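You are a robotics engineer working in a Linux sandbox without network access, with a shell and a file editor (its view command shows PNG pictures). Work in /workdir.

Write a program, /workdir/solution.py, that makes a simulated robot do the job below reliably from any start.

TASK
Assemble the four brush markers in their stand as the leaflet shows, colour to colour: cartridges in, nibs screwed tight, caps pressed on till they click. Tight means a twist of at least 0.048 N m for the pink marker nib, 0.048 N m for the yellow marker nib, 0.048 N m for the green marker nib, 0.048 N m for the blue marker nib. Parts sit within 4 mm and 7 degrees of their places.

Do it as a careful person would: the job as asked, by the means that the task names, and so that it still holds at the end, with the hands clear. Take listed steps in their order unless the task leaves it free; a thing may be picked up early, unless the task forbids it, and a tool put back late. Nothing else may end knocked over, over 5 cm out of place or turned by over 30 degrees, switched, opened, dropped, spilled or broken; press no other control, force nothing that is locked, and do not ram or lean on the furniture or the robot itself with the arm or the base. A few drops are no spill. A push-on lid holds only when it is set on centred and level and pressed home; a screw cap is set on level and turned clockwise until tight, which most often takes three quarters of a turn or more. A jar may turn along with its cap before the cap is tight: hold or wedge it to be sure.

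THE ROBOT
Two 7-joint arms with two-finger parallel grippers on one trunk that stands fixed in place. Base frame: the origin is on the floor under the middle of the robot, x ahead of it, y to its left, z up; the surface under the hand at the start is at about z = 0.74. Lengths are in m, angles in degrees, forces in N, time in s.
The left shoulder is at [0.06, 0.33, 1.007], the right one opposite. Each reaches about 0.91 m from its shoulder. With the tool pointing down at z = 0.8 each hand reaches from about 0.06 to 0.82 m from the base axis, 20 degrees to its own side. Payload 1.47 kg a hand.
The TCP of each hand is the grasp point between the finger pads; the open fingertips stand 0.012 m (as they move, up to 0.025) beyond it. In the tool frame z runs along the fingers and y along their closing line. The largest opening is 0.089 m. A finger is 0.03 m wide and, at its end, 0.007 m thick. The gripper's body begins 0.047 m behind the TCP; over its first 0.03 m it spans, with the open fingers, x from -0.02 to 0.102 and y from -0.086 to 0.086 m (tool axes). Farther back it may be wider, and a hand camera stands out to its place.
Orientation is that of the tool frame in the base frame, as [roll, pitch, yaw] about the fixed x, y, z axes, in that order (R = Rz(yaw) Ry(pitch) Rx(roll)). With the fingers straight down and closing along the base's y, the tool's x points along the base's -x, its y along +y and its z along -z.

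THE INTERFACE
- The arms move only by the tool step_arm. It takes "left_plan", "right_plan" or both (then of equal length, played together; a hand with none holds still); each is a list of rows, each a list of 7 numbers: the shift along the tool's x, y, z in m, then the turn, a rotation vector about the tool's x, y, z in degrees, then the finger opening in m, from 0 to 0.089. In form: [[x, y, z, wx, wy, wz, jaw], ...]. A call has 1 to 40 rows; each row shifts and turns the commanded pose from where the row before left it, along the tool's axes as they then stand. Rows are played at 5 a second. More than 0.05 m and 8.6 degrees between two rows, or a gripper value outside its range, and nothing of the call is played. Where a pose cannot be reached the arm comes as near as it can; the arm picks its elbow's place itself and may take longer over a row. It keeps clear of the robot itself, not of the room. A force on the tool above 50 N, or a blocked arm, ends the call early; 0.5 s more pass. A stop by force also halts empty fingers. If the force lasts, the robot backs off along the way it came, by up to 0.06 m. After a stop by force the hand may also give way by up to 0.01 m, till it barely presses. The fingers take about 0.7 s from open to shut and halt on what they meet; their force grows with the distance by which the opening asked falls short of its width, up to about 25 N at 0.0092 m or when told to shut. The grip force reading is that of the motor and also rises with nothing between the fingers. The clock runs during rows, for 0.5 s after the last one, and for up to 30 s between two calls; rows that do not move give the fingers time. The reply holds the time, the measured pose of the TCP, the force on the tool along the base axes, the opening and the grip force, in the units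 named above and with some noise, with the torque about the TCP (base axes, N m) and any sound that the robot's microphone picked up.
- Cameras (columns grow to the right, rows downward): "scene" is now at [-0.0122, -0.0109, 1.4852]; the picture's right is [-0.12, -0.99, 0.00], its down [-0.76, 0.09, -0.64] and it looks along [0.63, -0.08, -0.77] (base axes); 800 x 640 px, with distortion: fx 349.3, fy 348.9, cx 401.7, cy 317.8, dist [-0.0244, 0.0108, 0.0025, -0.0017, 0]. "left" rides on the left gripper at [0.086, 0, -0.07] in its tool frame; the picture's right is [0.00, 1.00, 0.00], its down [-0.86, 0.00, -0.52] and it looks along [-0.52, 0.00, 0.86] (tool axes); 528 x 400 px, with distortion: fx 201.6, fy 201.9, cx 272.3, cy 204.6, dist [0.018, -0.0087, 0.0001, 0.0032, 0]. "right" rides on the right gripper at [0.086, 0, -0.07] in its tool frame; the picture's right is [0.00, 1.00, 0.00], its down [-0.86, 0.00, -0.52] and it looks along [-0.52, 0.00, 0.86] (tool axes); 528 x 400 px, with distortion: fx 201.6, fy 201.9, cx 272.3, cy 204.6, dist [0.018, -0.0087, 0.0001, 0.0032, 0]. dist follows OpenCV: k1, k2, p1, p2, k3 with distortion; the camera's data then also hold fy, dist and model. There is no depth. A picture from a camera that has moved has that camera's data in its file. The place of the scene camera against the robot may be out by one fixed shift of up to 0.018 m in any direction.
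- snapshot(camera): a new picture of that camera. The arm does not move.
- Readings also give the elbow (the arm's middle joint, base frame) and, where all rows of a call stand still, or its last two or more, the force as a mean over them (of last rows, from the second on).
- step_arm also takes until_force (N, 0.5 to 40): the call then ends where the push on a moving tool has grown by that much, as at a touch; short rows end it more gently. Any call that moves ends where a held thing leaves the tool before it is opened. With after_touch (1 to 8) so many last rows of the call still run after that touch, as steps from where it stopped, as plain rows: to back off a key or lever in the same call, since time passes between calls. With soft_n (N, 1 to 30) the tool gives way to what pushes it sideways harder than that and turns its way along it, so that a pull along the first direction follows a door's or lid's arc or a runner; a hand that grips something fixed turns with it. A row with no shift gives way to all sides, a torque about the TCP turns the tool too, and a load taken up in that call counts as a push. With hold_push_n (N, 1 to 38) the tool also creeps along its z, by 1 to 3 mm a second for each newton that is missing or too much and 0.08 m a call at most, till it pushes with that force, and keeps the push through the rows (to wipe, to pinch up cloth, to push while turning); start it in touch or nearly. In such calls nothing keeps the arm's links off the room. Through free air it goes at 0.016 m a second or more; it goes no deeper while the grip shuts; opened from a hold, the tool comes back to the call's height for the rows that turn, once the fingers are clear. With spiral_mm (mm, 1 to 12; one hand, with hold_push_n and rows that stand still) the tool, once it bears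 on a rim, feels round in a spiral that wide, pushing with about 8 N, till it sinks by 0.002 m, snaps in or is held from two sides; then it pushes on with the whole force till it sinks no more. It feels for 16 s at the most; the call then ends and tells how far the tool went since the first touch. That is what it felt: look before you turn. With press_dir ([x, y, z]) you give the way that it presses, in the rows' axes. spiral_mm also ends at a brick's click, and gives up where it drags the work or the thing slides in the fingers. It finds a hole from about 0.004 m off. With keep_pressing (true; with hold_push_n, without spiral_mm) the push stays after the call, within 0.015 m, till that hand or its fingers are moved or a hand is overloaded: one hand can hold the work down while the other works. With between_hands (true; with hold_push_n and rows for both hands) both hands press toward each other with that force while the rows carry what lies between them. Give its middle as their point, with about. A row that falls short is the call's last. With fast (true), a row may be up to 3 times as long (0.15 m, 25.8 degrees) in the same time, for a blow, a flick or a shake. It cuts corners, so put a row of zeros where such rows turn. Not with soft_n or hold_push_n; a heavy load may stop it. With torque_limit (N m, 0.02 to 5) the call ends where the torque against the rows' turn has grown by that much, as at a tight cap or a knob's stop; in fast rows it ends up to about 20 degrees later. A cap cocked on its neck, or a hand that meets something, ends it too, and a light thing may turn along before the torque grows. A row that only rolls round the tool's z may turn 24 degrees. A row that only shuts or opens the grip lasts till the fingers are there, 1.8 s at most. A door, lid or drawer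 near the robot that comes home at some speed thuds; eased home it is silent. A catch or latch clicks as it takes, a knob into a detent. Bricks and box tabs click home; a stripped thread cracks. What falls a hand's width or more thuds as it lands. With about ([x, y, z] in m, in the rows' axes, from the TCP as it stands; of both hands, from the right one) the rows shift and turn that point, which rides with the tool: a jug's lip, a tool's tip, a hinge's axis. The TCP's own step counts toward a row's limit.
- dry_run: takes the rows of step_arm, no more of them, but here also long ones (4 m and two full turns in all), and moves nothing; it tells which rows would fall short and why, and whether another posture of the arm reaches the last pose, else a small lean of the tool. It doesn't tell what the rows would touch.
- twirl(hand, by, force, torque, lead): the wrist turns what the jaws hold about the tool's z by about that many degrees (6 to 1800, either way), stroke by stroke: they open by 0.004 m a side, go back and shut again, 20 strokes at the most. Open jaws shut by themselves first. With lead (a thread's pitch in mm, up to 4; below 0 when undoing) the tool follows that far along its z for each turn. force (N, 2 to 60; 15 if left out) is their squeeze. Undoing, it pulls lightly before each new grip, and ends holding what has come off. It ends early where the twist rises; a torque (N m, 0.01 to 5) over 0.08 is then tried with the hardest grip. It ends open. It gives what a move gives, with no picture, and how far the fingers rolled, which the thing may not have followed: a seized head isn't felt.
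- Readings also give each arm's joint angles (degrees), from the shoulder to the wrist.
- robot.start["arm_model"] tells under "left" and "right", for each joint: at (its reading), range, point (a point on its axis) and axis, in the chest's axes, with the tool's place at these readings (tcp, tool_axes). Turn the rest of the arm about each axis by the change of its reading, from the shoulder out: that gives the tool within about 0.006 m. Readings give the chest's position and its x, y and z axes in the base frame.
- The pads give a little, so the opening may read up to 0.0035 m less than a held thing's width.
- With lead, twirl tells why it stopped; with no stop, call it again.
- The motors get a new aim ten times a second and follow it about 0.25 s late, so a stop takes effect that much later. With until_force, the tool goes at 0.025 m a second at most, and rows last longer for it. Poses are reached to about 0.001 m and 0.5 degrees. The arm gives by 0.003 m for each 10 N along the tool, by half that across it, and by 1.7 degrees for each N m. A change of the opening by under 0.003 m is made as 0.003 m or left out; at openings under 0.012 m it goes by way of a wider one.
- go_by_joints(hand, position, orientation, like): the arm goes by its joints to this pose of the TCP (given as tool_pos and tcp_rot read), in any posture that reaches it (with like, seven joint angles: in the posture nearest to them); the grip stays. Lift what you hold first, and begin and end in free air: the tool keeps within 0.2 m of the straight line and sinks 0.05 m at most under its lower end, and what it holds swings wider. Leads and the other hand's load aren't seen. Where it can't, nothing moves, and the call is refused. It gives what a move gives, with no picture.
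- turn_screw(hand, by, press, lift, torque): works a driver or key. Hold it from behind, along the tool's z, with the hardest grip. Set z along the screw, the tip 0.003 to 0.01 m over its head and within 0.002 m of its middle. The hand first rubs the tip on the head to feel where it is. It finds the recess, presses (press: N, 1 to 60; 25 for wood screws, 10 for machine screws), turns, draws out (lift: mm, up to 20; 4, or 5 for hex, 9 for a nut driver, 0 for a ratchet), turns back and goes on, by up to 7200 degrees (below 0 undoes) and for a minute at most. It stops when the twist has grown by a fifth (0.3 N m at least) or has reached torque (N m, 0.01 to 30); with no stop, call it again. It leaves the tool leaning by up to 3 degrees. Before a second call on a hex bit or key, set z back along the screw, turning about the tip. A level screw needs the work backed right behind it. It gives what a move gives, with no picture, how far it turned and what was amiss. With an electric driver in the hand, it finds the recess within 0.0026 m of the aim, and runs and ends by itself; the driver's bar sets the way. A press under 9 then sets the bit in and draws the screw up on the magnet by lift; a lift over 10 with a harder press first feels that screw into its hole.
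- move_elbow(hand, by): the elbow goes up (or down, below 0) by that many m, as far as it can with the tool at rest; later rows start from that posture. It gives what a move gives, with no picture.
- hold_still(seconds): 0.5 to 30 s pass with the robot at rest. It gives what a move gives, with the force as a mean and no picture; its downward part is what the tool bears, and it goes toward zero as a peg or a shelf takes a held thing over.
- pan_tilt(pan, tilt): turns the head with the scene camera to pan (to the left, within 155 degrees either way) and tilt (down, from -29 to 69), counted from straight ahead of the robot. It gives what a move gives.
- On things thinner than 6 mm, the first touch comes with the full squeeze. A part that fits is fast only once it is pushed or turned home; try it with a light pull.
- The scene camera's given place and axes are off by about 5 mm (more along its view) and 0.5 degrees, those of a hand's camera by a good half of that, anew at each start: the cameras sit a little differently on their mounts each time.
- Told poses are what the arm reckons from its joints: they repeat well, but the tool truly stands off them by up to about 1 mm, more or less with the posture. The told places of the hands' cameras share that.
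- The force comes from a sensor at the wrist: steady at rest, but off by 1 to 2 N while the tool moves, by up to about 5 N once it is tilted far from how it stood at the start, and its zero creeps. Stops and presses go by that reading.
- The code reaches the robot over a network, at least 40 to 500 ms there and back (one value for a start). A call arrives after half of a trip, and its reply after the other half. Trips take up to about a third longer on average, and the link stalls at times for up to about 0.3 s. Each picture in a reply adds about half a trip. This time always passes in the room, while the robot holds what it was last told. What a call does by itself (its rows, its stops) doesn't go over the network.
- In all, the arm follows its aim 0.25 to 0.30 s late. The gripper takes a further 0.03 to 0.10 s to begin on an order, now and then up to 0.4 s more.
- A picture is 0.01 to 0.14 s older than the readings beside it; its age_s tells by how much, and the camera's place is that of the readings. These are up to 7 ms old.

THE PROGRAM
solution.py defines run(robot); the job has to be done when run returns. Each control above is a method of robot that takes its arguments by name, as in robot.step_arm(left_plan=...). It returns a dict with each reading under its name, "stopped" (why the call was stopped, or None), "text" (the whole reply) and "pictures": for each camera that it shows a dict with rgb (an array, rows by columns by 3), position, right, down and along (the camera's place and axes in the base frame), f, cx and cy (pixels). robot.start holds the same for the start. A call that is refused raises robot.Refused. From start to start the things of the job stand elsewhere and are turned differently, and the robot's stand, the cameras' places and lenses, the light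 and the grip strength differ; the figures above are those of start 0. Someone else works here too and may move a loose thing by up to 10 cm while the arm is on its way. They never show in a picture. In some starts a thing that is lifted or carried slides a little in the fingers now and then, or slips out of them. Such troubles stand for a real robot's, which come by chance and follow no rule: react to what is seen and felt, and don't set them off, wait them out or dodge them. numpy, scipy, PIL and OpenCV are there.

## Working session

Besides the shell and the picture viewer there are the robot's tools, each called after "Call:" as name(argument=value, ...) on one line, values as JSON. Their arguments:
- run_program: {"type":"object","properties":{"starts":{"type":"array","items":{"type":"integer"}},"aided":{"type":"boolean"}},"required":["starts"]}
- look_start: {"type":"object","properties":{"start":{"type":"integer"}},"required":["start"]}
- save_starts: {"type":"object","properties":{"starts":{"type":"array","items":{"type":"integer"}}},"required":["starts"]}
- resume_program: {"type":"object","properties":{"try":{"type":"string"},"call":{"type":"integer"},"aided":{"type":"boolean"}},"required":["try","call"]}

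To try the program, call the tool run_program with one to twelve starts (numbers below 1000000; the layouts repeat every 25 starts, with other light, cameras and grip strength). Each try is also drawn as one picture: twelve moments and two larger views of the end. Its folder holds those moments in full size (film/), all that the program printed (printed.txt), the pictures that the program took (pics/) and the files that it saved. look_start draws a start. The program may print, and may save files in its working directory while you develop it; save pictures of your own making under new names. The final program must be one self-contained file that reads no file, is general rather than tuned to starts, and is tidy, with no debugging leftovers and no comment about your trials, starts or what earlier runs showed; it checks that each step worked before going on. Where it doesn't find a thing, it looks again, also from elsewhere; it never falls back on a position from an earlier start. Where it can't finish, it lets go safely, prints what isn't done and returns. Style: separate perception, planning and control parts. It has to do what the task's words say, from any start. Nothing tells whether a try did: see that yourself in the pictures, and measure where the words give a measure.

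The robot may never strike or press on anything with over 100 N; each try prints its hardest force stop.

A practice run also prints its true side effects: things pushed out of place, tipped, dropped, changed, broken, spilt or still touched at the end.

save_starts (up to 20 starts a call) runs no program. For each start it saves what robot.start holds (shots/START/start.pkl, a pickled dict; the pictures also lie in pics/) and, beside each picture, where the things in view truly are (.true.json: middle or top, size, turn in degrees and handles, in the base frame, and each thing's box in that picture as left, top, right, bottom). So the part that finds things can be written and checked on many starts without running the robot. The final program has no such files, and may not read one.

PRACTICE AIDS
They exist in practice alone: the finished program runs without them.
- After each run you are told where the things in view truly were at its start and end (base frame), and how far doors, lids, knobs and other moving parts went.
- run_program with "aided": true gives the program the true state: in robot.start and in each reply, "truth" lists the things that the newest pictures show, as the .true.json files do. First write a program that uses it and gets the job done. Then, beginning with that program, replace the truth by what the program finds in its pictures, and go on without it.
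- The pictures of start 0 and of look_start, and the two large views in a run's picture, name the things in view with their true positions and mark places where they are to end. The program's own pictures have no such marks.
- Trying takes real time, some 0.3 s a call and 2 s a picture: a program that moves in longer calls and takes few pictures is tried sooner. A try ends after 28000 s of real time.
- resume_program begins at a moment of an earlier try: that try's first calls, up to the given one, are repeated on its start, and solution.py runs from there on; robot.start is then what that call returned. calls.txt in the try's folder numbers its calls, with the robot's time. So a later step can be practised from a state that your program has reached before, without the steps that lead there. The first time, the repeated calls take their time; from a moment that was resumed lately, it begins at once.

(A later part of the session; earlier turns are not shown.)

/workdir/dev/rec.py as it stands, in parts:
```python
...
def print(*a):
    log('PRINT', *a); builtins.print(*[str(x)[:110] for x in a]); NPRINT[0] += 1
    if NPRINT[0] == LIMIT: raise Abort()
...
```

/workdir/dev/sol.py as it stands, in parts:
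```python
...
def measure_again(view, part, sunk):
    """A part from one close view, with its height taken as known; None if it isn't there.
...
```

Call:
run_program(starts=[400,401,402,403,404,405,406,407,408,409,410,411])

```text
start 400: the program ran to its end; ended at 1522 s after 1098 calls; force stops 0; side effects: none; picture: runs/034_start400/film.png
truly, at the start (base frame, m): marker stand middle [0.522, -0.08, 0.759], turned -96.0 degrees; pink marker barrel middle [0.608, 0.285, 0.785], turned -90.0 degrees; pink ink cartridge middle [0.493, 0.225, 0.775], turned -90.0 degrees; yellow marker barrel middle [0.608, 0.165, 0.785], turned -90.0 degrees; yellow ink cartridge middle [0.493, 0.285, 0.775], turned -90.0 degrees; green marker barrel middle [0.608, 0.345, 0.785], turned -90.0 degrees; green ink cartridge middle [0.493, 0.165, 0.775], turned -90.0 degrees; blue marker barrel middle [0.608, 0.225, 0.785], turned -90.0 degrees; blue ink cartridge middle [0.493, 0.345, 0.775], turned -90.0 degrees; pink marker nib middle [0.64, -0.439, 0.759], turned 115.0 degrees; pink marker cap middle [0.54, -0.454, 0.759], turned 120.0 degrees; yellow marker nib middle [0.688, -0.333, 0.759], turned 179.0 degrees; yellow marker cap middle [0.667, -0.275, 0.759], turned -84.0 degrees; green marker nib middle [0.468, -0.378, 0.759], turned -82.0 degrees; green marker cap middle [0.565, -0.346, 0.759], turned -170.0 degrees; blue marker nib middle [0.566, -0.28, 0.759], turned -29.0 degrees
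truly, at the end (base frame, m): marker stand middle [0.522, -0.08, 0.759], turned -96.0 degrees; pink marker barrel middle [0.541, 0.015, 0.793], turned -117.0 degrees; yellow marker barrel middle [0.534, -0.049, 0.793], turned -115.0 degrees; green marker barrel middle [0.526, -0.113, 0.793], turned -115.0 degrees; blue marker barrel middle [0.519, -0.176, 0.793], turned -65.0 degrees; pink marker nib middle [0.541, 0.015, 0.858], turned 169.0 degrees; pink marker cap middle [0.541, 0.015, 0.876], turned 149.0 degrees; yellow marker nib middle [0.534, -0.049, 0.858], turned 150.0 degrees; yellow marker cap middle [0.534, -0.049, 0.876], turned 151.0 degrees; green marker nib middle [0.526, -0.113, 0.858], turned 150.0 degrees; green marker cap middle [0.526, -0.113, 0.876], turned -81.0 degrees; blue marker nib middle [0.519, -0.176, 0.858], turned -81.0 degrees; blue marker cap middle [0.519, -0.176, 0.876], turned -121.0 degrees; nib board middle [0.553, -0.365, 0.748], turned -90.0 degrees; barrel board middle [0.553, 0.255, 0.75], turned -90.0 degrees
All four markers are assembled.

start 401: the program ran to its end; ended at 1843 s after 1193 calls; force stops 0; side effects: none; picture: runs/034_start401/film.png
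truly, at the start (base frame, m): marker stand middle [0.693, -0.017, 0.759], turned -99.0 degrees; pink marker barrel middle [0.758, 0.335, 0.785], turned -90.0 degrees; pink ink cartridge middle [0.643, 0.275, 0.775], turned -90.0 degrees; yellow marker barrel middle [0.758, 0.215, 0.785], turned -90.0 degrees; yellow ink cartridge middle [0.643, 0.335, 0.775], turned -90.0 degrees; green marker barrel middle [0.758, 0.395, 0.785], turned -90.0 degrees; green ink cartridge middle [0.643, 0.215, 0.775], turned -90.0 degrees; blue marker barrel middle [0.758, 0.275, 0.785], turned -90.0 degrees; blue ink cartridge middle [0.643, 0.395, 0.775], turned -90.0 degrees; pink marker nib middle [0.643, -0.283, 0.759], turned -44.0 degrees; pink marker cap middle [0.756, -0.368, 0.77], turned -96.0 degrees; yellow marker nib middle [0.62, -0.441, 0.759], turned -32.0 degrees; yellow marker cap middle [0.755, -0.274, 0.759], turned 72.0 degrees; green marker nib middle [0.701, -0.32, 0.759], turned 36.0 degrees; green marker cap middle [0.697, -0.389, 0.759], turned 87.0 degrees; blue marker nib middle [0.615, -0.325, 0.759], turned 81.0 degrees
truly, at the end (base frame, m): marker stand middle [0.693, -0.017, 0.759], turned -99.0 degrees; pink marker barrel middle [0.715, 0.077, 0.793], turned -124.0 degrees; yellow marker barrel middle [0.705, 0.014, 0.793], turned -132.0 degrees; green marker barrel middle [0.696, -0.05, 0.793], turned -128.0 degrees; blue marker barrel middle [0.686, -0.113, 0.793], turned -110.0 degrees; pink marker nib middle [0.715, 0.077, 0.858], turned 159.0 degrees; pink marker cap middle [0.715, 0.077, 0.876], turned -81.0 degrees; yellow marker nib middle [0.705, 0.014, 0.858], turned -151.0 degrees; yellow marker cap middle [0.705, 0.014, 0.876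], turned -156.0 degrees; green marker nib middle [0.696, -0.05, 0.858], turned 124.0 degrees; green marker cap middle [0.696, -0.05, 0.876], turned -43.0 degrees; blue marker nib middle [0.686, -0.113, 0.858], turned -35.0 degrees; blue marker cap middle [0.686, -0.113, 0.876], turned 137.0 degrees
All four markers are assembled.

start 402: the program ran to its end; ended at 1606 s after 1118 calls; force stops 0; side effects: none; picture: runs/034_start402/film.png
truly, at the start (base frame, m): marker stand middle [0.554, -0.057, 0.759], turned -88.0 degrees; pink marker barrel middle [0.608, 0.285, 0.785], turned -90.0 degrees; pink ink cartridge middle [0.493, 0.225, 0.775], turned -90.0 degrees; yellow marker barrel middle [0.608, 0.165, 0.785], turned -90.0 degrees; yellow ink cartridge middle [0.493, 0.285, 0.775], turned -90.0 degrees; green marker barrel middle [0.608, 0.345, 0.785], turned -90.0 degrees; green ink cartridge middle [0.493, 0.165, 0.775], turned -90.0 degrees; blue marker barrel middle [0.608, 0.225, 0.785], turned -90.0 degrees; blue ink cartridge middle [0.493, 0.345, 0.775], turned -90.0 degrees; pink marker nib middle [0.437, -0.457, 0.759], turned 49.0 degrees; pink marker cap middle [0.533, -0.431, 0.759], turned 59.0 degrees; yellow marker nib middle [0.649, -0.359, 0.759], turned -157.0 degrees; yellow marker cap middle [0.484, -0.473, 0.759], turned 174.0 degrees; green marker nib middle [0.605, -0.384, 0.759], turned -154.0 degrees; green marker cap middle [0.518, -0.296, 0.759], turned 45.0 degrees; blue marker nib middle [0.49, -0.432, 0.759], turned -137.0 degrees
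truly, at the end (base frame, m): marker stand middle [0.554, -0.057, 0.759], turned -88.0 degrees; pink marker barrel middle [0.559, 0.039, 0.793], turned -100.0 degrees; yellow marker barrel middle [0.561, -0.025, 0.793], turned -91.0 degrees; green marker barrel middle [0.563, -0.089, 0.793], turned -85.0 degrees; blue marker barrel middle [0.565, -0.153, 0.793], turned -99.0 degrees; pink marker nib middle [0.559, 0.039, 0.858], turned -171.0 degrees; pink marker cap middle [0.559, 0.039, 0.876], turned -168.0 degrees; yellow marker nib middle [0.561, -0.025, 0.858], turned -165.0 degrees; yellow marker cap middle [0.561, -0.025, 0.876], turned 171.0 degrees; green marker nib middle [0.563, -0.089, 0.858], turned -91.0 degrees; green marker cap middle [0.563, -0.089, 0.876], turned -56.0 degrees; blue marker nib middle [0.565, -0.153, 0.858], turned -62.0 degrees; blue marker cap middle [0.565, -0.153, 0.876], turned -69.0 degrees; nib board middle [0.536, -0.35, 0.748], turned -88.0 degrees; barrel board middle [0.553, 0.255, 0.75], turned -90.0 degrees
All four markers are assembled.

start 403: the program ran to its end; ended at 1622 s after 1141 calls; force stops 0; side effects: none; picture: runs/034_start403/film.png
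truly, at the start (base frame, m): marker stand middle [0.618, -0.055, 0.759], turned -90.0 degrees; pink marker barrel middle [0.658, 0.285, 0.785], turned -90.0 degrees; pink ink cartridge middle [0.543, 0.225, 0.775], turned -90.0 degrees; yellow marker barrel middle [0.658, 0.165, 0.785], turned -90.0 degrees; yellow ink cartridge middle [0.543, 0.285, 0.775], turned -90.0 degrees; green marker barrel middle [0.658, 0.345, 0.785], turned -90.0 degrees; green ink cartridge middle [0.543, 0.165, 0.775], turned -90.0 degrees; blue marker barrel middle [0.658, 0.225, 0.785], turned -90.0 degrees; blue ink cartridge middle [0.543, 0.345, 0.775], turned -90.0 degrees; pink marker nib middle [0.737, -0.457, 0.759], turned 138.0 degrees; pink marker cap middle [0.725, -0.377, 0.759], turned 91.0 degrees; yellow marker nib middle [0.615, -0.339, 0.759], turned 170.0 degrees; yellow marker cap middle [0.543, -0.309, 0.759], turned -108.0 degrees; green marker nib middle [0.636, -0.283, 0.759], turned -114.0 degrees; green marker cap middle [0.525, -0.452, 0.759], turned -13.0 degrees; blue marker nib middle [0.663, -0.471, 0.759], turned 23.0 degrees
truly, at the end (base frame, m): marker stand middle [0.618, -0.055, 0.759], turned -90.0 degrees; pink marker barrel middle [0.626, 0.042, 0.793], turned -125.0 degrees; yellow marker barrel middle [0.626, -0.023, 0.793], turned -111.0 degrees; yellow ink cartridge middle [0.62, 0.085, 0.745], turned -82.0 degrees; green marker barrel middle [0.626, -0.086, 0.793], turned -77.0 degrees; blue marker barrel middle [0.626, -0.151, 0.793], turned -146.0 degrees; pink marker nib middle [0.626, 0.042, 0.858], turned 148.0 degrees; pink marker cap middle [0.626, 0.042, 0.876], turned 178.0 degrees; yellow marker nib middle [0.582, -0.4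, 0.759], turned -47.0 degrees; yellow marker cap middle [0.543, -0.309, 0.759], turned -108.0 degrees; green marker nib middle [0.626, -0.086, 0.858], turned 161.0 degrees; green marker cap middle [0.626, -0.086, 0.876], turned -47.0 degrees; blue marker nib middle [0.626, -0.151, 0.858], turned 144.0 degrees; blue marker cap middle [0.626, -0.151, 0.876], turned 132.0 degrees; nib board middle [0.616, -0.36, 0.748], turned -89.0 degrees
Setback at 'cartridge in', yellow: the yellow cartridge slipped out of the fingers.
Setback at 'cartridge in', yellow: the yellow cartridge was not found.
Setback at 'cartridge in', yellow: there is no way to take the yellow cartridge.
Setback at 'cartridge in', yellow: there is no way to take the yellow cartridge.
Setback at 'cartridge in', yellow: there is no way to take the yellow cartridge.
Setback at 'cartridge in', yellow: there is no way to take the yellow cartridge.
Not done: yellow: cartridge in; yellow: nib set on; yellow: nib screwed tight; yellow: cap set on; yellow: cap pressed home

start 404: the program ran to its end; ended at 1572 s after 1096 calls; force stops 0; side effects: none; picture: runs/034_start404/film.png
truly, at the start (base frame, m): marker stand middle [0.6, 0.019, 0.759], turned -92.0 degrees; pink marker barrel middle [0.658, 0.385, 0.785], turned -90.0 degrees; pink ink cartridge middle [0.543, 0.325, 0.775], turned -90.0 degrees; yellow marker barrel middle [0.658, 0.265, 0.785], turned -90.0 degrees; yellow ink cartridge middle [0.543, 0.385, 0.775], turned -90.0 degrees; green marker barrel middle [0.658, 0.445, 0.785], turned -90.0 degrees; green ink cartridge middle [0.543, 0.265, 0.775], turned -90.0 degrees; blue marker barrel middle [0.658, 0.325, 0.785], turned -90.0 degrees; blue ink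 cartridge middle [0.543, 0.445, 0.775], turned -90.0 degrees; pink marker nib middle [0.715, -0.237, 0.759], turned 123.0 degrees; pink marker cap middle [0.573, -0.233, 0.759], turned 159.0 degrees; yellow marker nib middle [0.588, -0.356, 0.759], turned 120.0 degrees; yellow marker cap middle [0.496, -0.366, 0.759], turned 167.0 degrees; green marker nib middle [0.711, -0.364, 0.759], turned 27.0 degrees; green marker cap middle [0.608, -0.277, 0.759], turned -67.0 degrees; blue marker nib middle [0.499, -0.23, 0.759], turned -84.0 degrees
truly, at the end (base frame, m): marker stand middle [0.6, 0.019, 0.759], turned -92.0 degrees; pink marker barrel middle [0.611, 0.115, 0.793], turned -114.0 degrees; yellow marker barrel middle [0.609, 0.051, 0.793], turned -121.0 degrees; green marker barrel middle [0.607, -0.013, 0.793], turned -123.0 degrees; blue marker barrel middle [0.605, -0.078, 0.793], turned -128.0 degrees; pink marker nib middle [0.611, 0.115, 0.858], turned -179.0 degrees; pink marker cap middle [0.611, 0.115, 0.876], turned -162.0 degrees; yellow marker nib middle [0.609, 0.051, 0.858], turned 167.0 degrees; yellow marker cap middle [0.609, 0.051, 0.876], turned 168.0 degrees; green marker nib middle [0.607, -0.013, 0.858], turned 143.0 degrees; green marker cap middle [0.607, -0.013, 0.876], turned 137.0 degrees; blue marker nib middle [0.605, -0.078, 0.858], turned -82.0 degrees; blue marker cap middle [0.605, -0.078, 0.876], turned 26.0 degrees; barrel board middle [0.603, 0.355, 0.75], turned -90.0 degrees
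All four markers are assembled.

start 405: the program ran to its end; ended at 1836 s after 1143 calls; force stops 0; side effects: none; picture: runs/034_start405/film.png
truly, at the start (base frame, m): marker stand middle [0.509, -0.081, 0.759], turned -89.0 degrees; pink marker barrel middle [0.558, 0.285, 0.785], turned -90.0 degrees; pink ink cartridge middle [0.443, 0.225, 0.775], turned -90.0 degrees; yellow marker barrel middle [0.558, 0.165, 0.785], turned -90.0 degrees; yellow ink cartridge middle [0.443, 0.285, 0.775], turned -90.0 degrees; green marker barrel middle [0.558, 0.345, 0.785], turned -90.0 degrees; green ink cartridge middle [0.443, 0.165, 0.775], turned -90.0 degrees; blue marker barrel middle [0.558, 0.225, 0.785], turned -90.0 degrees; blue ink cartridge middle [0.443, 0.345, 0.775], turned -90.0 degrees; pink marker nib middle [0.593, -0.432, 0.759], turned -156.0 degrees; pink marker cap middle [0.492, -0.302, 0.759], turned 66.0 degrees; yellow marker nib middle [0.617, -0.386, 0.759], turned 161.0 degrees; yellow marker cap middle [0.388, -0.301, 0.759], turned -15.0 degrees; green marker nib middle [0.409, -0.451, 0.759], turned -1.0 degrees; green marker cap middle [0.408, -0.34, 0.759], turned -135.0 degrees; blue marker nib middle [0.636, -0.477, 0.759], turned 146.0 degrees
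truly, at the end (base frame, m): marker stand middle [0.509, -0.081, 0.759], turned -89.0 degrees; pink marker barrel middle [0.515, 0.015, 0.793], turned -130.0 degrees; yellow marker barrel middle [0.516, -0.049, 0.793], turned -135.0 degrees; green marker barrel middle [0.518, -0.113, 0.793], turned -166.0 degrees; blue marker barrel middle [0.519, -0.177, 0.793], turned 140.0 degrees; pink marker nib middle [0.515, 0.015, 0.858], turned 151.0 degrees; pink marker cap middle [0.515, 0.015, 0.876], turned 171.0 degrees; yellow marker nib middle [0.516, -0.049, 0.858], turned 149.0 degrees; yellow marker cap middle [0.516, -0.049, 0.876], turned 170.0 degrees; green marker nib middle [0.518, -0.113, 0.858], turned -106.0 degrees; green marker cap middle [0.518, -0.113, 0.876], turned -101.0 degrees; blue marker nib middle [0.519, -0.177, 0.858], turned -71.0 degrees; blue marker cap middle [0.519, -0.177, 0.876], turned -81.0 degrees; nib board middle [0.503, -0.365, 0.748], turned -90.0 degrees; barrel board middle [0.503, 0.255, 0.75], turned -90.0 degrees
All four markers are assembled.

start 406: the program ran to its end; ended at 1848 s after 1132 calls; force stops 0; side effects: none; picture: runs/034_start406/film.png
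truly, at the start (base frame, m): marker stand middle [0.482, 0.019, 0.759], turned -98.0 degrees; pink marker barrel middle [0.558, 0.385, 0.785], turned -90.0 degrees; pink ink cartridge middle [0.443, 0.325, 0.775], turned -90.0 degrees; yellow marker barrel middle [0.558, 0.265, 0.785], turned -90.0 degrees; yellow ink cartridge middle [0.443, 0.385, 0.775], turned -90.0 degrees; green marker barrel middle [0.558, 0.445, 0.785], turned -90.0 degrees; green ink cartridge middle [0.443, 0.265, 0.775], turned -90.0 degrees; blue marker barrel middle [0.558, 0.325, 0.785], turned -90.0 degrees; blue ink cartridge middle [0.443, 0.445, 0.775], turned -90.0 degrees; pink marker nib middle [0.544, -0.066, 0.75], turned -65.0 degrees; pink marker cap middle [0.502, -0.389, 0.759], turned 93.0 degrees; yellow marker nib middle [0.537, -0.315, 0.759], turned 139.0 degrees; yellow marker cap middle [0.409, -0.362, 0.759], turned 77.0 degrees; green marker nib middle [0.624, -0.31, 0.759], turned 88.0 degrees; green marker cap middle [0.453, -0.321, 0.759], turned 120.0 degrees; blue marker nib middle [0.64, -0.269, 0.759], turned 75.0 degrees
truly, at the end (base frame, m): marker stand middle [0.482, 0.019, 0.759], turned -98.0 degrees; pink marker barrel middle [0.502, 0.113, 0.793], turned -120.0 degrees; yellow marker barrel middle [0.494, 0.05, 0.793], turned -109.0 degrees; green marker barrel middle [0.486, -0.014, 0.793], turned -139.0 degrees; blue marker barrel middle [0.477, -0.077, 0.793], turned -99.0 degrees; pink marker nib middle [0.502, 0.113, 0.858], turned 89.0 degrees; pink marker cap middle [0.502, 0.113, 0.876], turned -175.0 degrees; yellow marker nib middle [0.494, 0.05, 0.858], turned 104.0 degrees; yellow marker cap middle [0.494, 0.05, 0.876], turned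 96.0 degrees; green marker nib middle [0.486, -0.014, 0.858], turned -61.0 degrees; green marker cap middle [0.486, -0.014, 0.876], turned -51.0 degrees; blue marker nib middle [0.477, -0.077, 0.858], turned -55.0 degrees; blue marker cap middle [0.477, -0.077, 0.876], turned -79.0 degrees; barrel board middle [0.503, 0.355, 0.75], turned -90.0 degrees; nib board middle [0.503, -0.265, 0.748], turned -90.0 degrees
Setback at 'nib set on', yellow: no free way for the right arm.
All four markers are assembled.

start 407: the program ran to its end; ended at 1910 s after 1149 calls; force stops 0; side effects: none; picture: runs/034_start407/film.png
truly, at the start (base frame, m): marker stand middle [0.582, -0.122, 0.759], turned -81.0 degrees; pink marker barrel middle [0.658, 0.235, 0.785], turned -90.0 degrees; pink ink cartridge middle [0.543, 0.175, 0.775], turned -90.0 degrees; yellow marker barrel middle [0.658, 0.115, 0.785], turned -90.0 degrees; yellow ink cartridge middle [0.543, 0.235, 0.775], turned -90.0 degrees; green marker barrel middle [0.658, 0.295, 0.785], turned -90.0 degrees; green ink cartridge middle [0.543, 0.115, 0.775], turned -90.0 degrees; blue marker barrel middle [0.658, 0.175, 0.785], turned -90.0 degrees; blue ink cartridge middle [0.543, 0.295, 0.775], turned -90.0 degrees; pink marker nib middle [0.652, -0.478, 0.759], turned 149.0 degrees; pink marker cap middle [0.55, -0.417, 0.759], turned -148.0 degrees; yellow marker nib middle [0.652, -0.367, 0.759], turned 78.0 degrees; yellow marker cap middle [0.655, -0.552, 0.759], turned -130.0 degrees; green marker nib middle [0.59, -0.49, 0.759], turned 106.0 degrees; green marker cap middle [0.641, -0.436, 0.759], turned -119.0 degrees; blue marker nib middle [0.532, -0.359, 0.759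], turned -149.0 degrees
truly, at the end (base frame, m): marker stand middle [0.582, -0.122, 0.759], turned -81.0 degrees; pink marker barrel middle [0.575, -0.026, 0.793], turned -120.0 degrees; yellow marker barrel middle [0.585, -0.089, 0.793], turned -124.0 degrees; green marker barrel middle [0.595, -0.153, 0.793], turned -64.0 degrees; green ink cartridge middle [0.456, -0.254, 0.75], turned 42.0 degrees; blue marker barrel middle [0.605, -0.216, 0.793], turned -145.0 degrees; pink marker nib middle [0.575, -0.026, 0.858], turned 111.0 degrees; pink marker cap middle [0.575, -0.026, 0.876], turned 159.0 degrees; yellow marker nib middle [0.585, -0.089, 0.858], turned 99.0 degrees; yellow marker cap middle [0.585, -0.089, 0.876], turned 106.0 degrees; green marker nib middle [0.59, -0.49, 0.759], turned 106.0 degrees; green marker cap middle [0.641, -0.436, 0.759], turned -119.0 degrees; blue marker nib middle [0.605, -0.216, 0.858], turned -110.0 degrees; blue marker cap middle [0.605, -0.216, 0.876], turned 101.0 degrees; nib board middle [0.582, -0.423, 0.748], turned -94.0 degrees
Setback at 'cartridge in', green: the green cartridge slipped out of the fingers.
Setback at 'cartridge in', green: the green cartridge is no longer where it was.
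Setback at 'cartridge in', green: the green cartridge is no longer where it was.
Setback at 'cartridge in', green: the green cartridge is no longer where it was.
Setback at 'cartridge in', green: the green cartridge is no longer where it was.
Setback at 'cartridge in', green: the green cartridge has slid in the fingers.
Setback at 'cap set on', blue: the blue cap slipped out of the fingers.
Not done: green: cartridge in; green: nib set on; green: nib screwed tight; green: cap set on; green: cap pressed home

start 408: the program ran to its end; ended at 1533 s after 1092 calls; force stops 0; side effects: none; picture: runs/034_start408/film.png
truly, at the start (base frame, m): marker stand middle [0.69, 0.078, 0.759], turned -100.0 degrees; pink marker barrel middle [0.758, 0.435, 0.785], turned -90.0 degrees; pink ink cartridge middle [0.643, 0.375, 0.775], turned -90.0 degrees; yellow marker barrel middle [0.758, 0.315, 0.785], turned -90.0 degrees; yellow ink cartridge middle [0.643, 0.435, 0.775], turned -90.0 degrees; green marker barrel middle [0.758, 0.495, 0.785], turned -90.0 degrees; green ink cartridge middle [0.643, 0.315, 0.775], turned -90.0 degrees; blue marker barrel middle [0.758, 0.375, 0.785], turned -90.0 degrees; blue ink cartridge middle [0.643, 0.495, 0.775], turned -90.0 degrees; pink marker nib middle [0.808, -0.146, 0.759], turned 89.0 degrees; pink marker cap middle [0.599, -0.134, 0.759], turned 67.0 degrees; yellow marker nib middle [0.804, -0.324, 0.759], turned 165.0 degrees; yellow marker cap middle [0.731, -0.285, 0.759], turned 87.0 degrees; green marker nib middle [0.613, -0.28, 0.759], turned 100.0 degrees; green marker cap middle [0.603, -0.333, 0.759], turned 16.0 degrees; blue marker nib middle [0.671, -0.339, 0.759], turned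 45.0 degrees
truly, at the end (base frame, m): marker stand middle [0.69, 0.078, 0.759], turned -100.0 degrees; pink marker barrel middle [0.714, 0.171, 0.793], turned -115.0 degrees; yellow marker barrel middle [0.703, 0.108, 0.793], turned -111.0 degrees; green marker barrel middle [0.692, 0.044, 0.793], turned -126.0 degrees; blue marker barrel middle [0.68, -0.018, 0.793], turned -124.0 degrees; pink marker nib middle [0.714, 0.171, 0.858], turned -163.0 degrees; pink marker cap middle [0.714, 0.171, 0.876], turned 170.0 degrees; yellow marker nib middle [0.703, 0.108, 0.858], turned 170.0 degrees; yellow marker cap middle [0.703, 0.108, 0.876], turned 158.0 degrees; green marker nib middle [0.692, 0.044, 0.858], turned -89.0 degrees; green marker cap middle [0.692, 0.044, 0.876], turned 172.0 degrees; blue marker nib middle [0.68, -0.018, 0.858], turned -113.0 degrees; blue marker cap middle [0.68, -0.018, 0.876], turned 135.0 degrees
All four markers are assembled.

start 409: the program ran to its end; ended at 1965 s after 1126 calls; force stops 0; side effects: none; picture: runs/034_start409/film.png
truly, at the start (base frame, m): marker stand middle [0.518, 0.045, 0.759], turned -90.0 degrees; pink marker barrel middle [0.558, 0.385, 0.785], turned -90.0 degrees; pink ink cartridge middle [0.443, 0.325, 0.775], turned -90.0 degrees; yellow marker barrel middle [0.558, 0.265, 0.785], turned -90.0 degrees; yellow ink cartridge middle [0.443, 0.385, 0.775], turned -90.0 degrees; green marker barrel middle [0.558, 0.445, 0.785], turned -90.0 degrees; green ink cartridge middle [0.443, 0.265, 0.775], turned -90.0 degrees; blue marker barrel middle [0.558, 0.325, 0.785], turned -90.0 degrees; blue ink cartridge middle [0.443, 0.445, 0.775], turned -90.0 degrees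; pink marker nib middle [0.635, -0.215, 0.759], turned 80.0 degrees; pink marker cap middle [0.531, -0.348, 0.759], turned -168.0 degrees; yellow marker nib middle [0.46, -0.39, 0.759], turned -140.0 degrees; yellow marker cap middle [0.626, -0.273, 0.759], turned -155.0 degrees; green marker nib middle [0.523, -0.386, 0.759], turned 172.0 degrees; green marker cap middle [0.566, -0.307, 0.759], turned 167.0 degrees; blue marker nib middle [0.552, -0.207, 0.759], turned 42.0 degrees
truly, at the end (base frame, m): marker stand middle [0.518, 0.045, 0.759], turned -90.0 degrees; pink marker barrel middle [0.525, 0.141, 0.793], turned -124.0 degrees; yellow marker barrel middle [0.526, 0.077, 0.793], turned -118.0 degrees; green marker barrel middle [0.526, 0.014, 0.793], turned -146.0 degrees; blue marker barrel middle [0.526, -0.051, 0.793], turned -175.0 degrees; pink marker nib middle [0.525, 0.141, 0.858], turned -160.0 degrees; pink marker cap middle [0.525, 0.141, 0.876], turned -147.0 degrees; yellow marker nib middle [0.526, 0.077, 0.858], turned 172.0 degrees; yellow marker cap middle [0.526, 0.077, 0.876], turned 149.0 degrees; green marker nib middle [0.526, 0.014, 0.858], turned 159.0 degrees; green marker cap middle [0.526, 0.014, 0.876], turned 132.0 degrees; blue marker nib middle [0.526, -0.051, 0.858], turned -87.0 degrees; blue marker cap middle [0.526, -0.051, 0.876], turned -82.0 degrees; barrel board middle [0.503, 0.355, 0.75], turned -90.0 degrees; nib board middle [0.515, -0.258, 0.748], turned -90.0 degrees
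Setback at 'cap set on', pink: the pink cap is no longer where it was.
All four markers are assembled.

start 410: the program ran to its end; ended at 1619 s after 1116 calls; force stops 0; side effects: none; picture: runs/034_start410/film.png
truly, at the start (base frame, m): marker stand middle [0.638, -0.063, 0.759], turned -98.0 degrees; pink marker barrel middle [0.708, 0.285, 0.785], turned -90.0 degrees; pink ink cartridge middle [0.593, 0.225, 0.775], turned -90.0 degrees; yellow marker barrel middle [0.708, 0.165, 0.785], turned -90.0 degrees; yellow ink cartridge middle [0.593, 0.285, 0.775], turned -90.0 degrees; green marker barrel middle [0.708, 0.345, 0.785], turned -90.0 degrees; green ink cartridge middle [0.593, 0.165, 0.775], turned -90.0 degrees; blue marker barrel middle [0.708, 0.225, 0.785], turned -90.0 degrees; blue ink cartridge middle [0.593, 0.345, 0.775], turned -90.0 degrees; pink marker nib middle [0.652, -0.355, 0.759], turned 16.0 degrees; pink marker cap middle [0.788, -0.49, 0.759], turned 121.0 degrees; yellow marker nib middle [0.544, -0.341, 0.759], turned -5.0 degrees; yellow marker cap middle [0.617, -0.535, 0.75], turned -71.0 degrees; green marker nib middle [0.789, -0.328, 0.759], turned 33.0 degrees; green marker cap middle [0.621, -0.297, 0.759], turned 123.0 degrees; blue marker nib middle [0.559, -0.437, 0.759], turned -175.0 degrees
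truly, at the end (base frame, m): marker stand middle [0.638, -0.063, 0.759], turned -98.0 degrees; pink marker barrel middle [0.66, 0.03, 0.793], turned -113.0 degrees; yellow marker barrel middle [0.65, -0.033, 0.793], turned -121.0 degrees; green marker barrel middle [0.641, -0.096, 0.793], turned -171.0 degrees; blue marker barrel middle [0.632, -0.159, 0.793], turned -125.0 degrees; pink marker nib middle [0.66, 0.03, 0.858], turned -156.0 degrees; pink marker cap middle [0.66, 0.03, 0.876], turned 171.0 degrees; yellow marker nib middle [0.65, -0.033, 0.858], turned 134.0 degrees; yellow marker cap middle [0.65, -0.033, 0.876], turned 160.0 degrees; green marker nib middle [0.641, -0.096, 0.858], turned 104.0 degrees; green marker cap middle [0.641, -0.096, 0.876], turned -109.0 degrees; blue marker nib middle [0.632, -0.159, 0.858], turned -112.0 degrees; blue marker cap middle [0.632, -0.159, 0.876], turned 102.0 degrees
All four markers are assembled.

start 411: the program ran to its end; ended at 1702 s after 1084 calls; force stops 0; side effects: none; picture: runs/034_start411/film.png
truly, at the start (base frame, m): marker stand middle [0.633, 0.027, 0.759], turned -95.0 degrees; pink marker barrel middle [0.708, 0.385, 0.785], turned -90.0 degrees; pink ink cartridge middle [0.593, 0.325, 0.775], turned -90.0 degrees; yellow marker barrel middle [0.708, 0.265, 0.785], turned -90.0 degrees; yellow ink cartridge middle [0.593, 0.385, 0.775], turned -90.0 degrees; green marker barrel middle [0.708, 0.445, 0.785], turned -90.0 degrees; green ink cartridge middle [0.593, 0.265, 0.775], turned -90.0 degrees; blue marker barrel middle [0.708, 0.325, 0.785], turned -90.0 degrees; blue ink cartridge middle [0.593, 0.445, 0.775], turned -90.0 degrees; pink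 marker nib middle [0.548, -0.174, 0.759], turned 8.0 degrees; pink marker cap middle [0.648, -0.349, 0.759], turned -17.0 degrees; yellow marker nib middle [0.706, -0.336, 0.759], turned 23.0 degrees; yellow marker cap middle [0.694, -0.215, 0.759], turned 174.0 degrees; green marker nib middle [0.628, -0.252, 0.759], turned -86.0 degrees; green marker cap middle [0.751, -0.273, 0.759], turned 140.0 degrees; blue marker nib middle [0.537, -0.377, 0.759], turned 141.0 degrees
truly, at the end (base frame, m): marker stand middle [0.633, 0.027, 0.759], turned -95.0 degrees; pink marker barrel middle [0.65, 0.122, 0.793], turned -126.0 degrees; yellow marker barrel middle [0.643, 0.058, 0.793], turned -114.0 degrees; green marker barrel middle [0.638, -0.005, 0.793], turned -141.0 degrees; blue marker barrel middle [0.631, -0.069, 0.793], turned -129.0 degrees; pink marker nib middle [0.65, 0.122, 0.858], turned 168.0 degrees; pink marker cap middle [0.65, 0.122, 0.876], turned -149.0 degrees; yellow marker nib middle [0.643, 0.058, 0.858], turned 177.0 degrees; yellow marker cap middle [0.643, 0.058, 0.876], turned -163.0 degrees; green marker nib middle [0.638, -0.005, 0.858], turned 150.0 degrees; green marker cap middle [0.638, -0.005, 0.876], turned 140.0 degrees; blue marker nib middle [0.631, -0.069, 0.858], turned -80.0 degrees; blue marker cap middle [0.631, -0.069, 0.876], turned 160.0 degrees
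All four markers are assembled.
```

```bash
cd /workdir/runs; ls 034_start403 | head; ls 034_start403/pics | wc -l; ls 034_start403/pics | head -8; cat 034_start403/pics/$(ls 034_start403/pics | grep left.json | head -1 | tr -d '\n') | tr -d ' \n' | cut -c1-600; echo; sed -n '1,3p;300,303p' 034_start403/calls.txt | cut -c1-250; ls 034_start403/pics | grep scene.png | tr '\n' ' '; echo; ls 034_start407/pics | grep scene.png | tr '\n' ' '
```

```text
calls.txt
film
film.png
pics
printed.txt
solution.py
288
000_left.json
000_left.png
000_right.json
000_right.png
000_scene.json
000_scene.png
013_scene.json
013_scene.png
{"position":[0.4341,0.0927,1.0832],"right":[0.0001,1.0,0.0005],"down":[0.8554,-0.0003,0.518],"along":[0.518,0.0004,-0.8554],"f":201.6,"cx":272.3,"cy":204.6,"fy":201.9,"dist":[0.018,-0.0087,0.0001,0.0032,0],"model":"radial","age_s":0.03}

1 1.5 s go_by_joints
2 3.0 s go_by_joints
3 4.4 s go_by_joints
300 404.7 s step_arm
301 406.5 s step_arm
302 406.6 s snapshot
303 408.5 s go_by_joints
000_scene.png 013_scene.png 309_scene.png 416_scene.png 531_scene.png 556_scene.png 580_scene.png 604_scene.png 
000_scene.png 013_scene.png 1138_scene.png 352_scene.png 383_scene.png 461_scene.png 492_scene.png 554_scene.png 617_scene.png 
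```

Call:
save_starts(starts=[403,407])

```text
shots/403: start.pkl, pics/000_scene.true.json, pics/000_right.true.json, pics/000_left.true.json
shots/407: start.pkl, pics/000_scene.true.json, pics/000_right.true.json, pics/000_left.true.json
```

```bash
cd /workdir/runs; python3 - <<'EOF'
import os,glob
from PIL import Image, ImageDraw
def sheet(run,lo,hi,n=8):
    fs=[f for f in sorted(os.listdir(run+'/pics'),key=lambda f:int(f.split('_')[0])) if f.endswith('png') and 'scene' not in f and lo<=int(f.split('_')[0])<=hi]
    print(run,fs); return [run+'/pics/'+f for f in fs]
a=sheet('034_start403',531,556); b=sheet('034_start407',352,383)
fs=a[-4:-1]+b[-3:]
W=Image.new('RGB',(528*3,800))
for k,f in enumerate(fs):
    im=Image.open(f).convert('RGB'); ImageDraw.Draw(im).text((5,5),f,fill=(255,0,0)); W.paste(im,(k%3*528,k//3*400))
W.save('../dev/m.png')
EOF
```

```text
034_start403 ['537_right.png', '540_right.png', '548_left.png', '551_left.png']
034_start407 ['358_right.png', '361_right.png', '365_right.png', '368_right.png', '377_right.png']
```

View /workdir/dev/m.png

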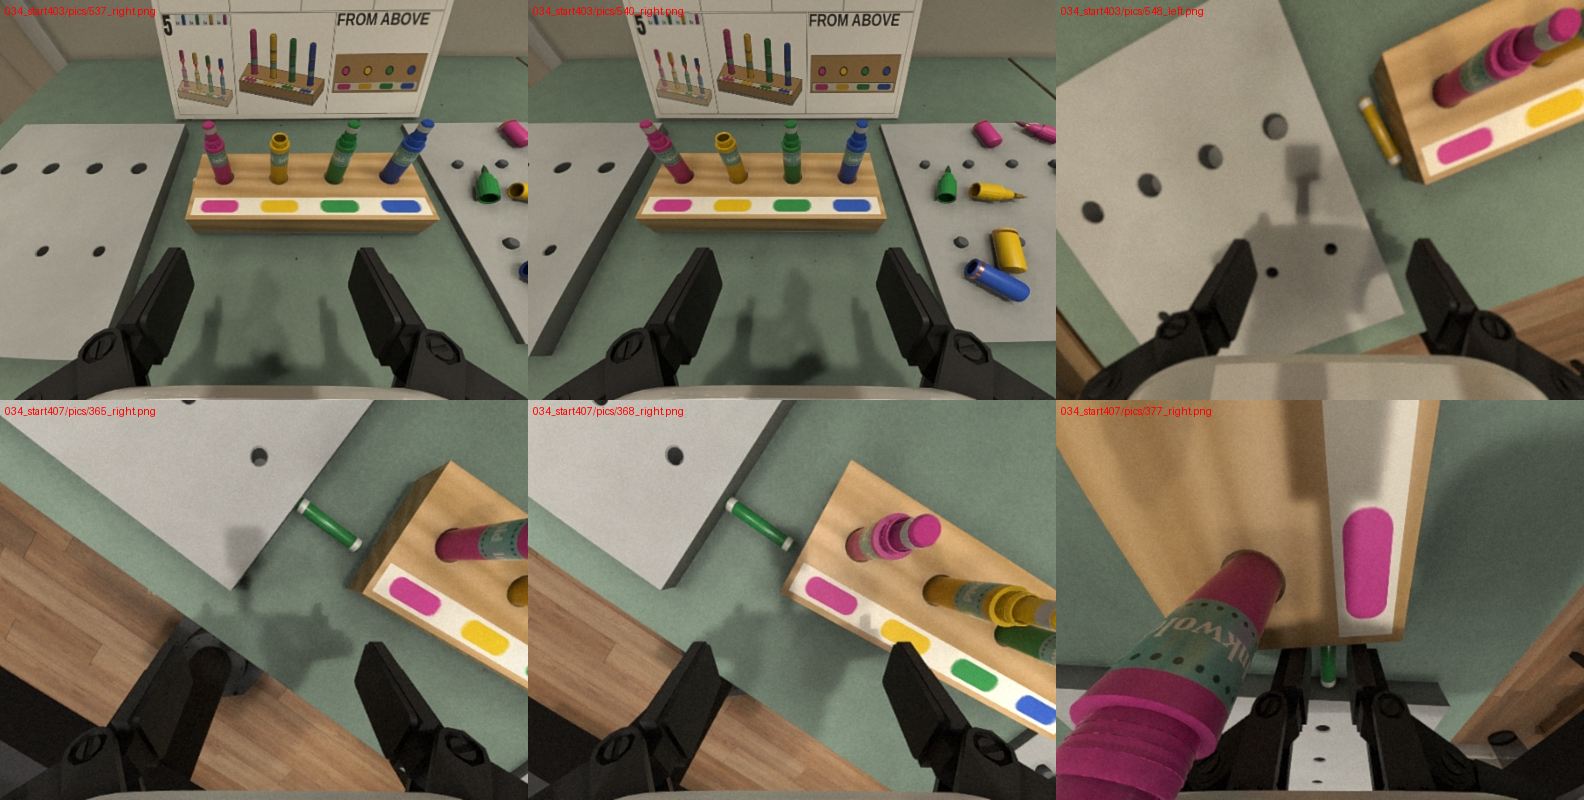

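```bash
cd /workdir/dev; cat t_drop.py
```

```text
"""How many dropped (lying) parts can be picked?"""
from rv import *
import time,sys,collections
rng=np.random.default_rng(int(sys.argv[1])); N=int(sys.argv[2])
runs=sorted(r.split('/')[-1] for r in glob.glob('/workdir/runs/024_*'))
W=[]
for run in runs:
    with open(f'/workdir/runs/{run}/shots.pkl','rb') as f:
        ss=[]
        while True:
            try: s=pickle.load(f); s.pop('png'); ss.append(s)
            except EOFError: break
    st=pickle.load(open(f'../runs/{run}/start.pkl','rb')); W.append((run,ss,{h:Chain(st,h) for h in HANDS}))
res=collections.Counter(); T=[]
for n in range(N):
    run,ss,ch=W[rng.integers(len(W))]
    kind=KINDS[n%4]; step=[SET_BARREL,SET_CARTRIDGE,SET_NIB,SET_CAP][n%4]; k=STEPS.index(step)
    w=world(ss[30]); w.loose={}; w.progress={c:k+int(rng.random()<.5) for c in COLOURS}; w.progress['green']=k
    mode=['free','board','stand','leaflet','top'][(n//4)%5]
    while True:
        sp=w.stand.pose; az=rng.uniform(0,360)
        if mode=='free': mid=sp[:3,3]+[rng.uniform(-.13,.19),rng.uniform(-.25,.25),0]
        elif mode=='top': mid=transform(sp,np.array([[rng.uniform(-.12,.12),rng.uniform(-.04,.04),0]]))[0]
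        else:
            if mode=='leaflet':
                P=w.leaflet.pose; a=P[:3,1]; out=-unit(P[:3,0]*[1,1,0]); p=transform(P,np.array([[-w.leaflet.half[0],rng.uniform(-.2,.2),-w.leaflet.half[2]+.1]]))[0]
                gap=kind.radius*.67+rng.choice([0.3,5,15,40])*MM
            else:
                B=w.stand.solid() if mode=='stand' else w.boards[rng.integers(2)].solid(); i=rng.integers(2); out=B.pose[:3,i]*rng.choice([-1,1]); a=B.pose[:3,1-i]
                p=B.centre+out*B.half[i]+a*rng.uniform(-1,1)*B.half[1-i]; gap=kind.radius+.3*MM
                if np.linalg.norm((p-sp[:3,3])[:2])>.3: continue
            mid=p+out*gap; az=azimuth_of(a)+rng.choice([0,180])
        lev=w.level_at(mid); mid=mid*[1,1,0]+UP*(lev+kind.radius); ax=heading(np.float64(az))
        part=Part(kind,'green',mid-ax*kind.length/2,ax)
        if mode=='free' and lev>STAND_TOP-MM: continue
        if load_clearance(w.ground()+w.things(),np.eye(4)[None],part)[0]>-0.3*MM: break
    w.note(part); t=time.process_time(); how=None
    park={h:Planner(ch[h],ch[h].zero,w,[]).park(1 if h=='left' else -1).posture for h in HANDS}
    PL=[Planner(ch[h],park[h],w,ch[o].solids(park[o],.089)) for h,o in (HANDS,HANDS[::-1])]
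    if any(P.fetching(part,step) for P in PL): how='fetch'
    else:
        r=next((r for r in (P.clearing(part) for P in PL) if r),None)
        how=r and {0:'clear',1:'neck',-1:'ends'}[r.load.handle]
    T.append(time.process_time()-t); res[mode,how]+=1
    if not how and len(sys.argv)>3: print(run,mode,kind.name,(mid*1000).round(),round(az),'stand',(sp[:3,3]*1000).round())
for m in ['free','board','stand','leaflet','top']: print(m,{h:c for (mm,h),c in res.items() if mm==m})
print(np.mean(T),np.max(T))
```

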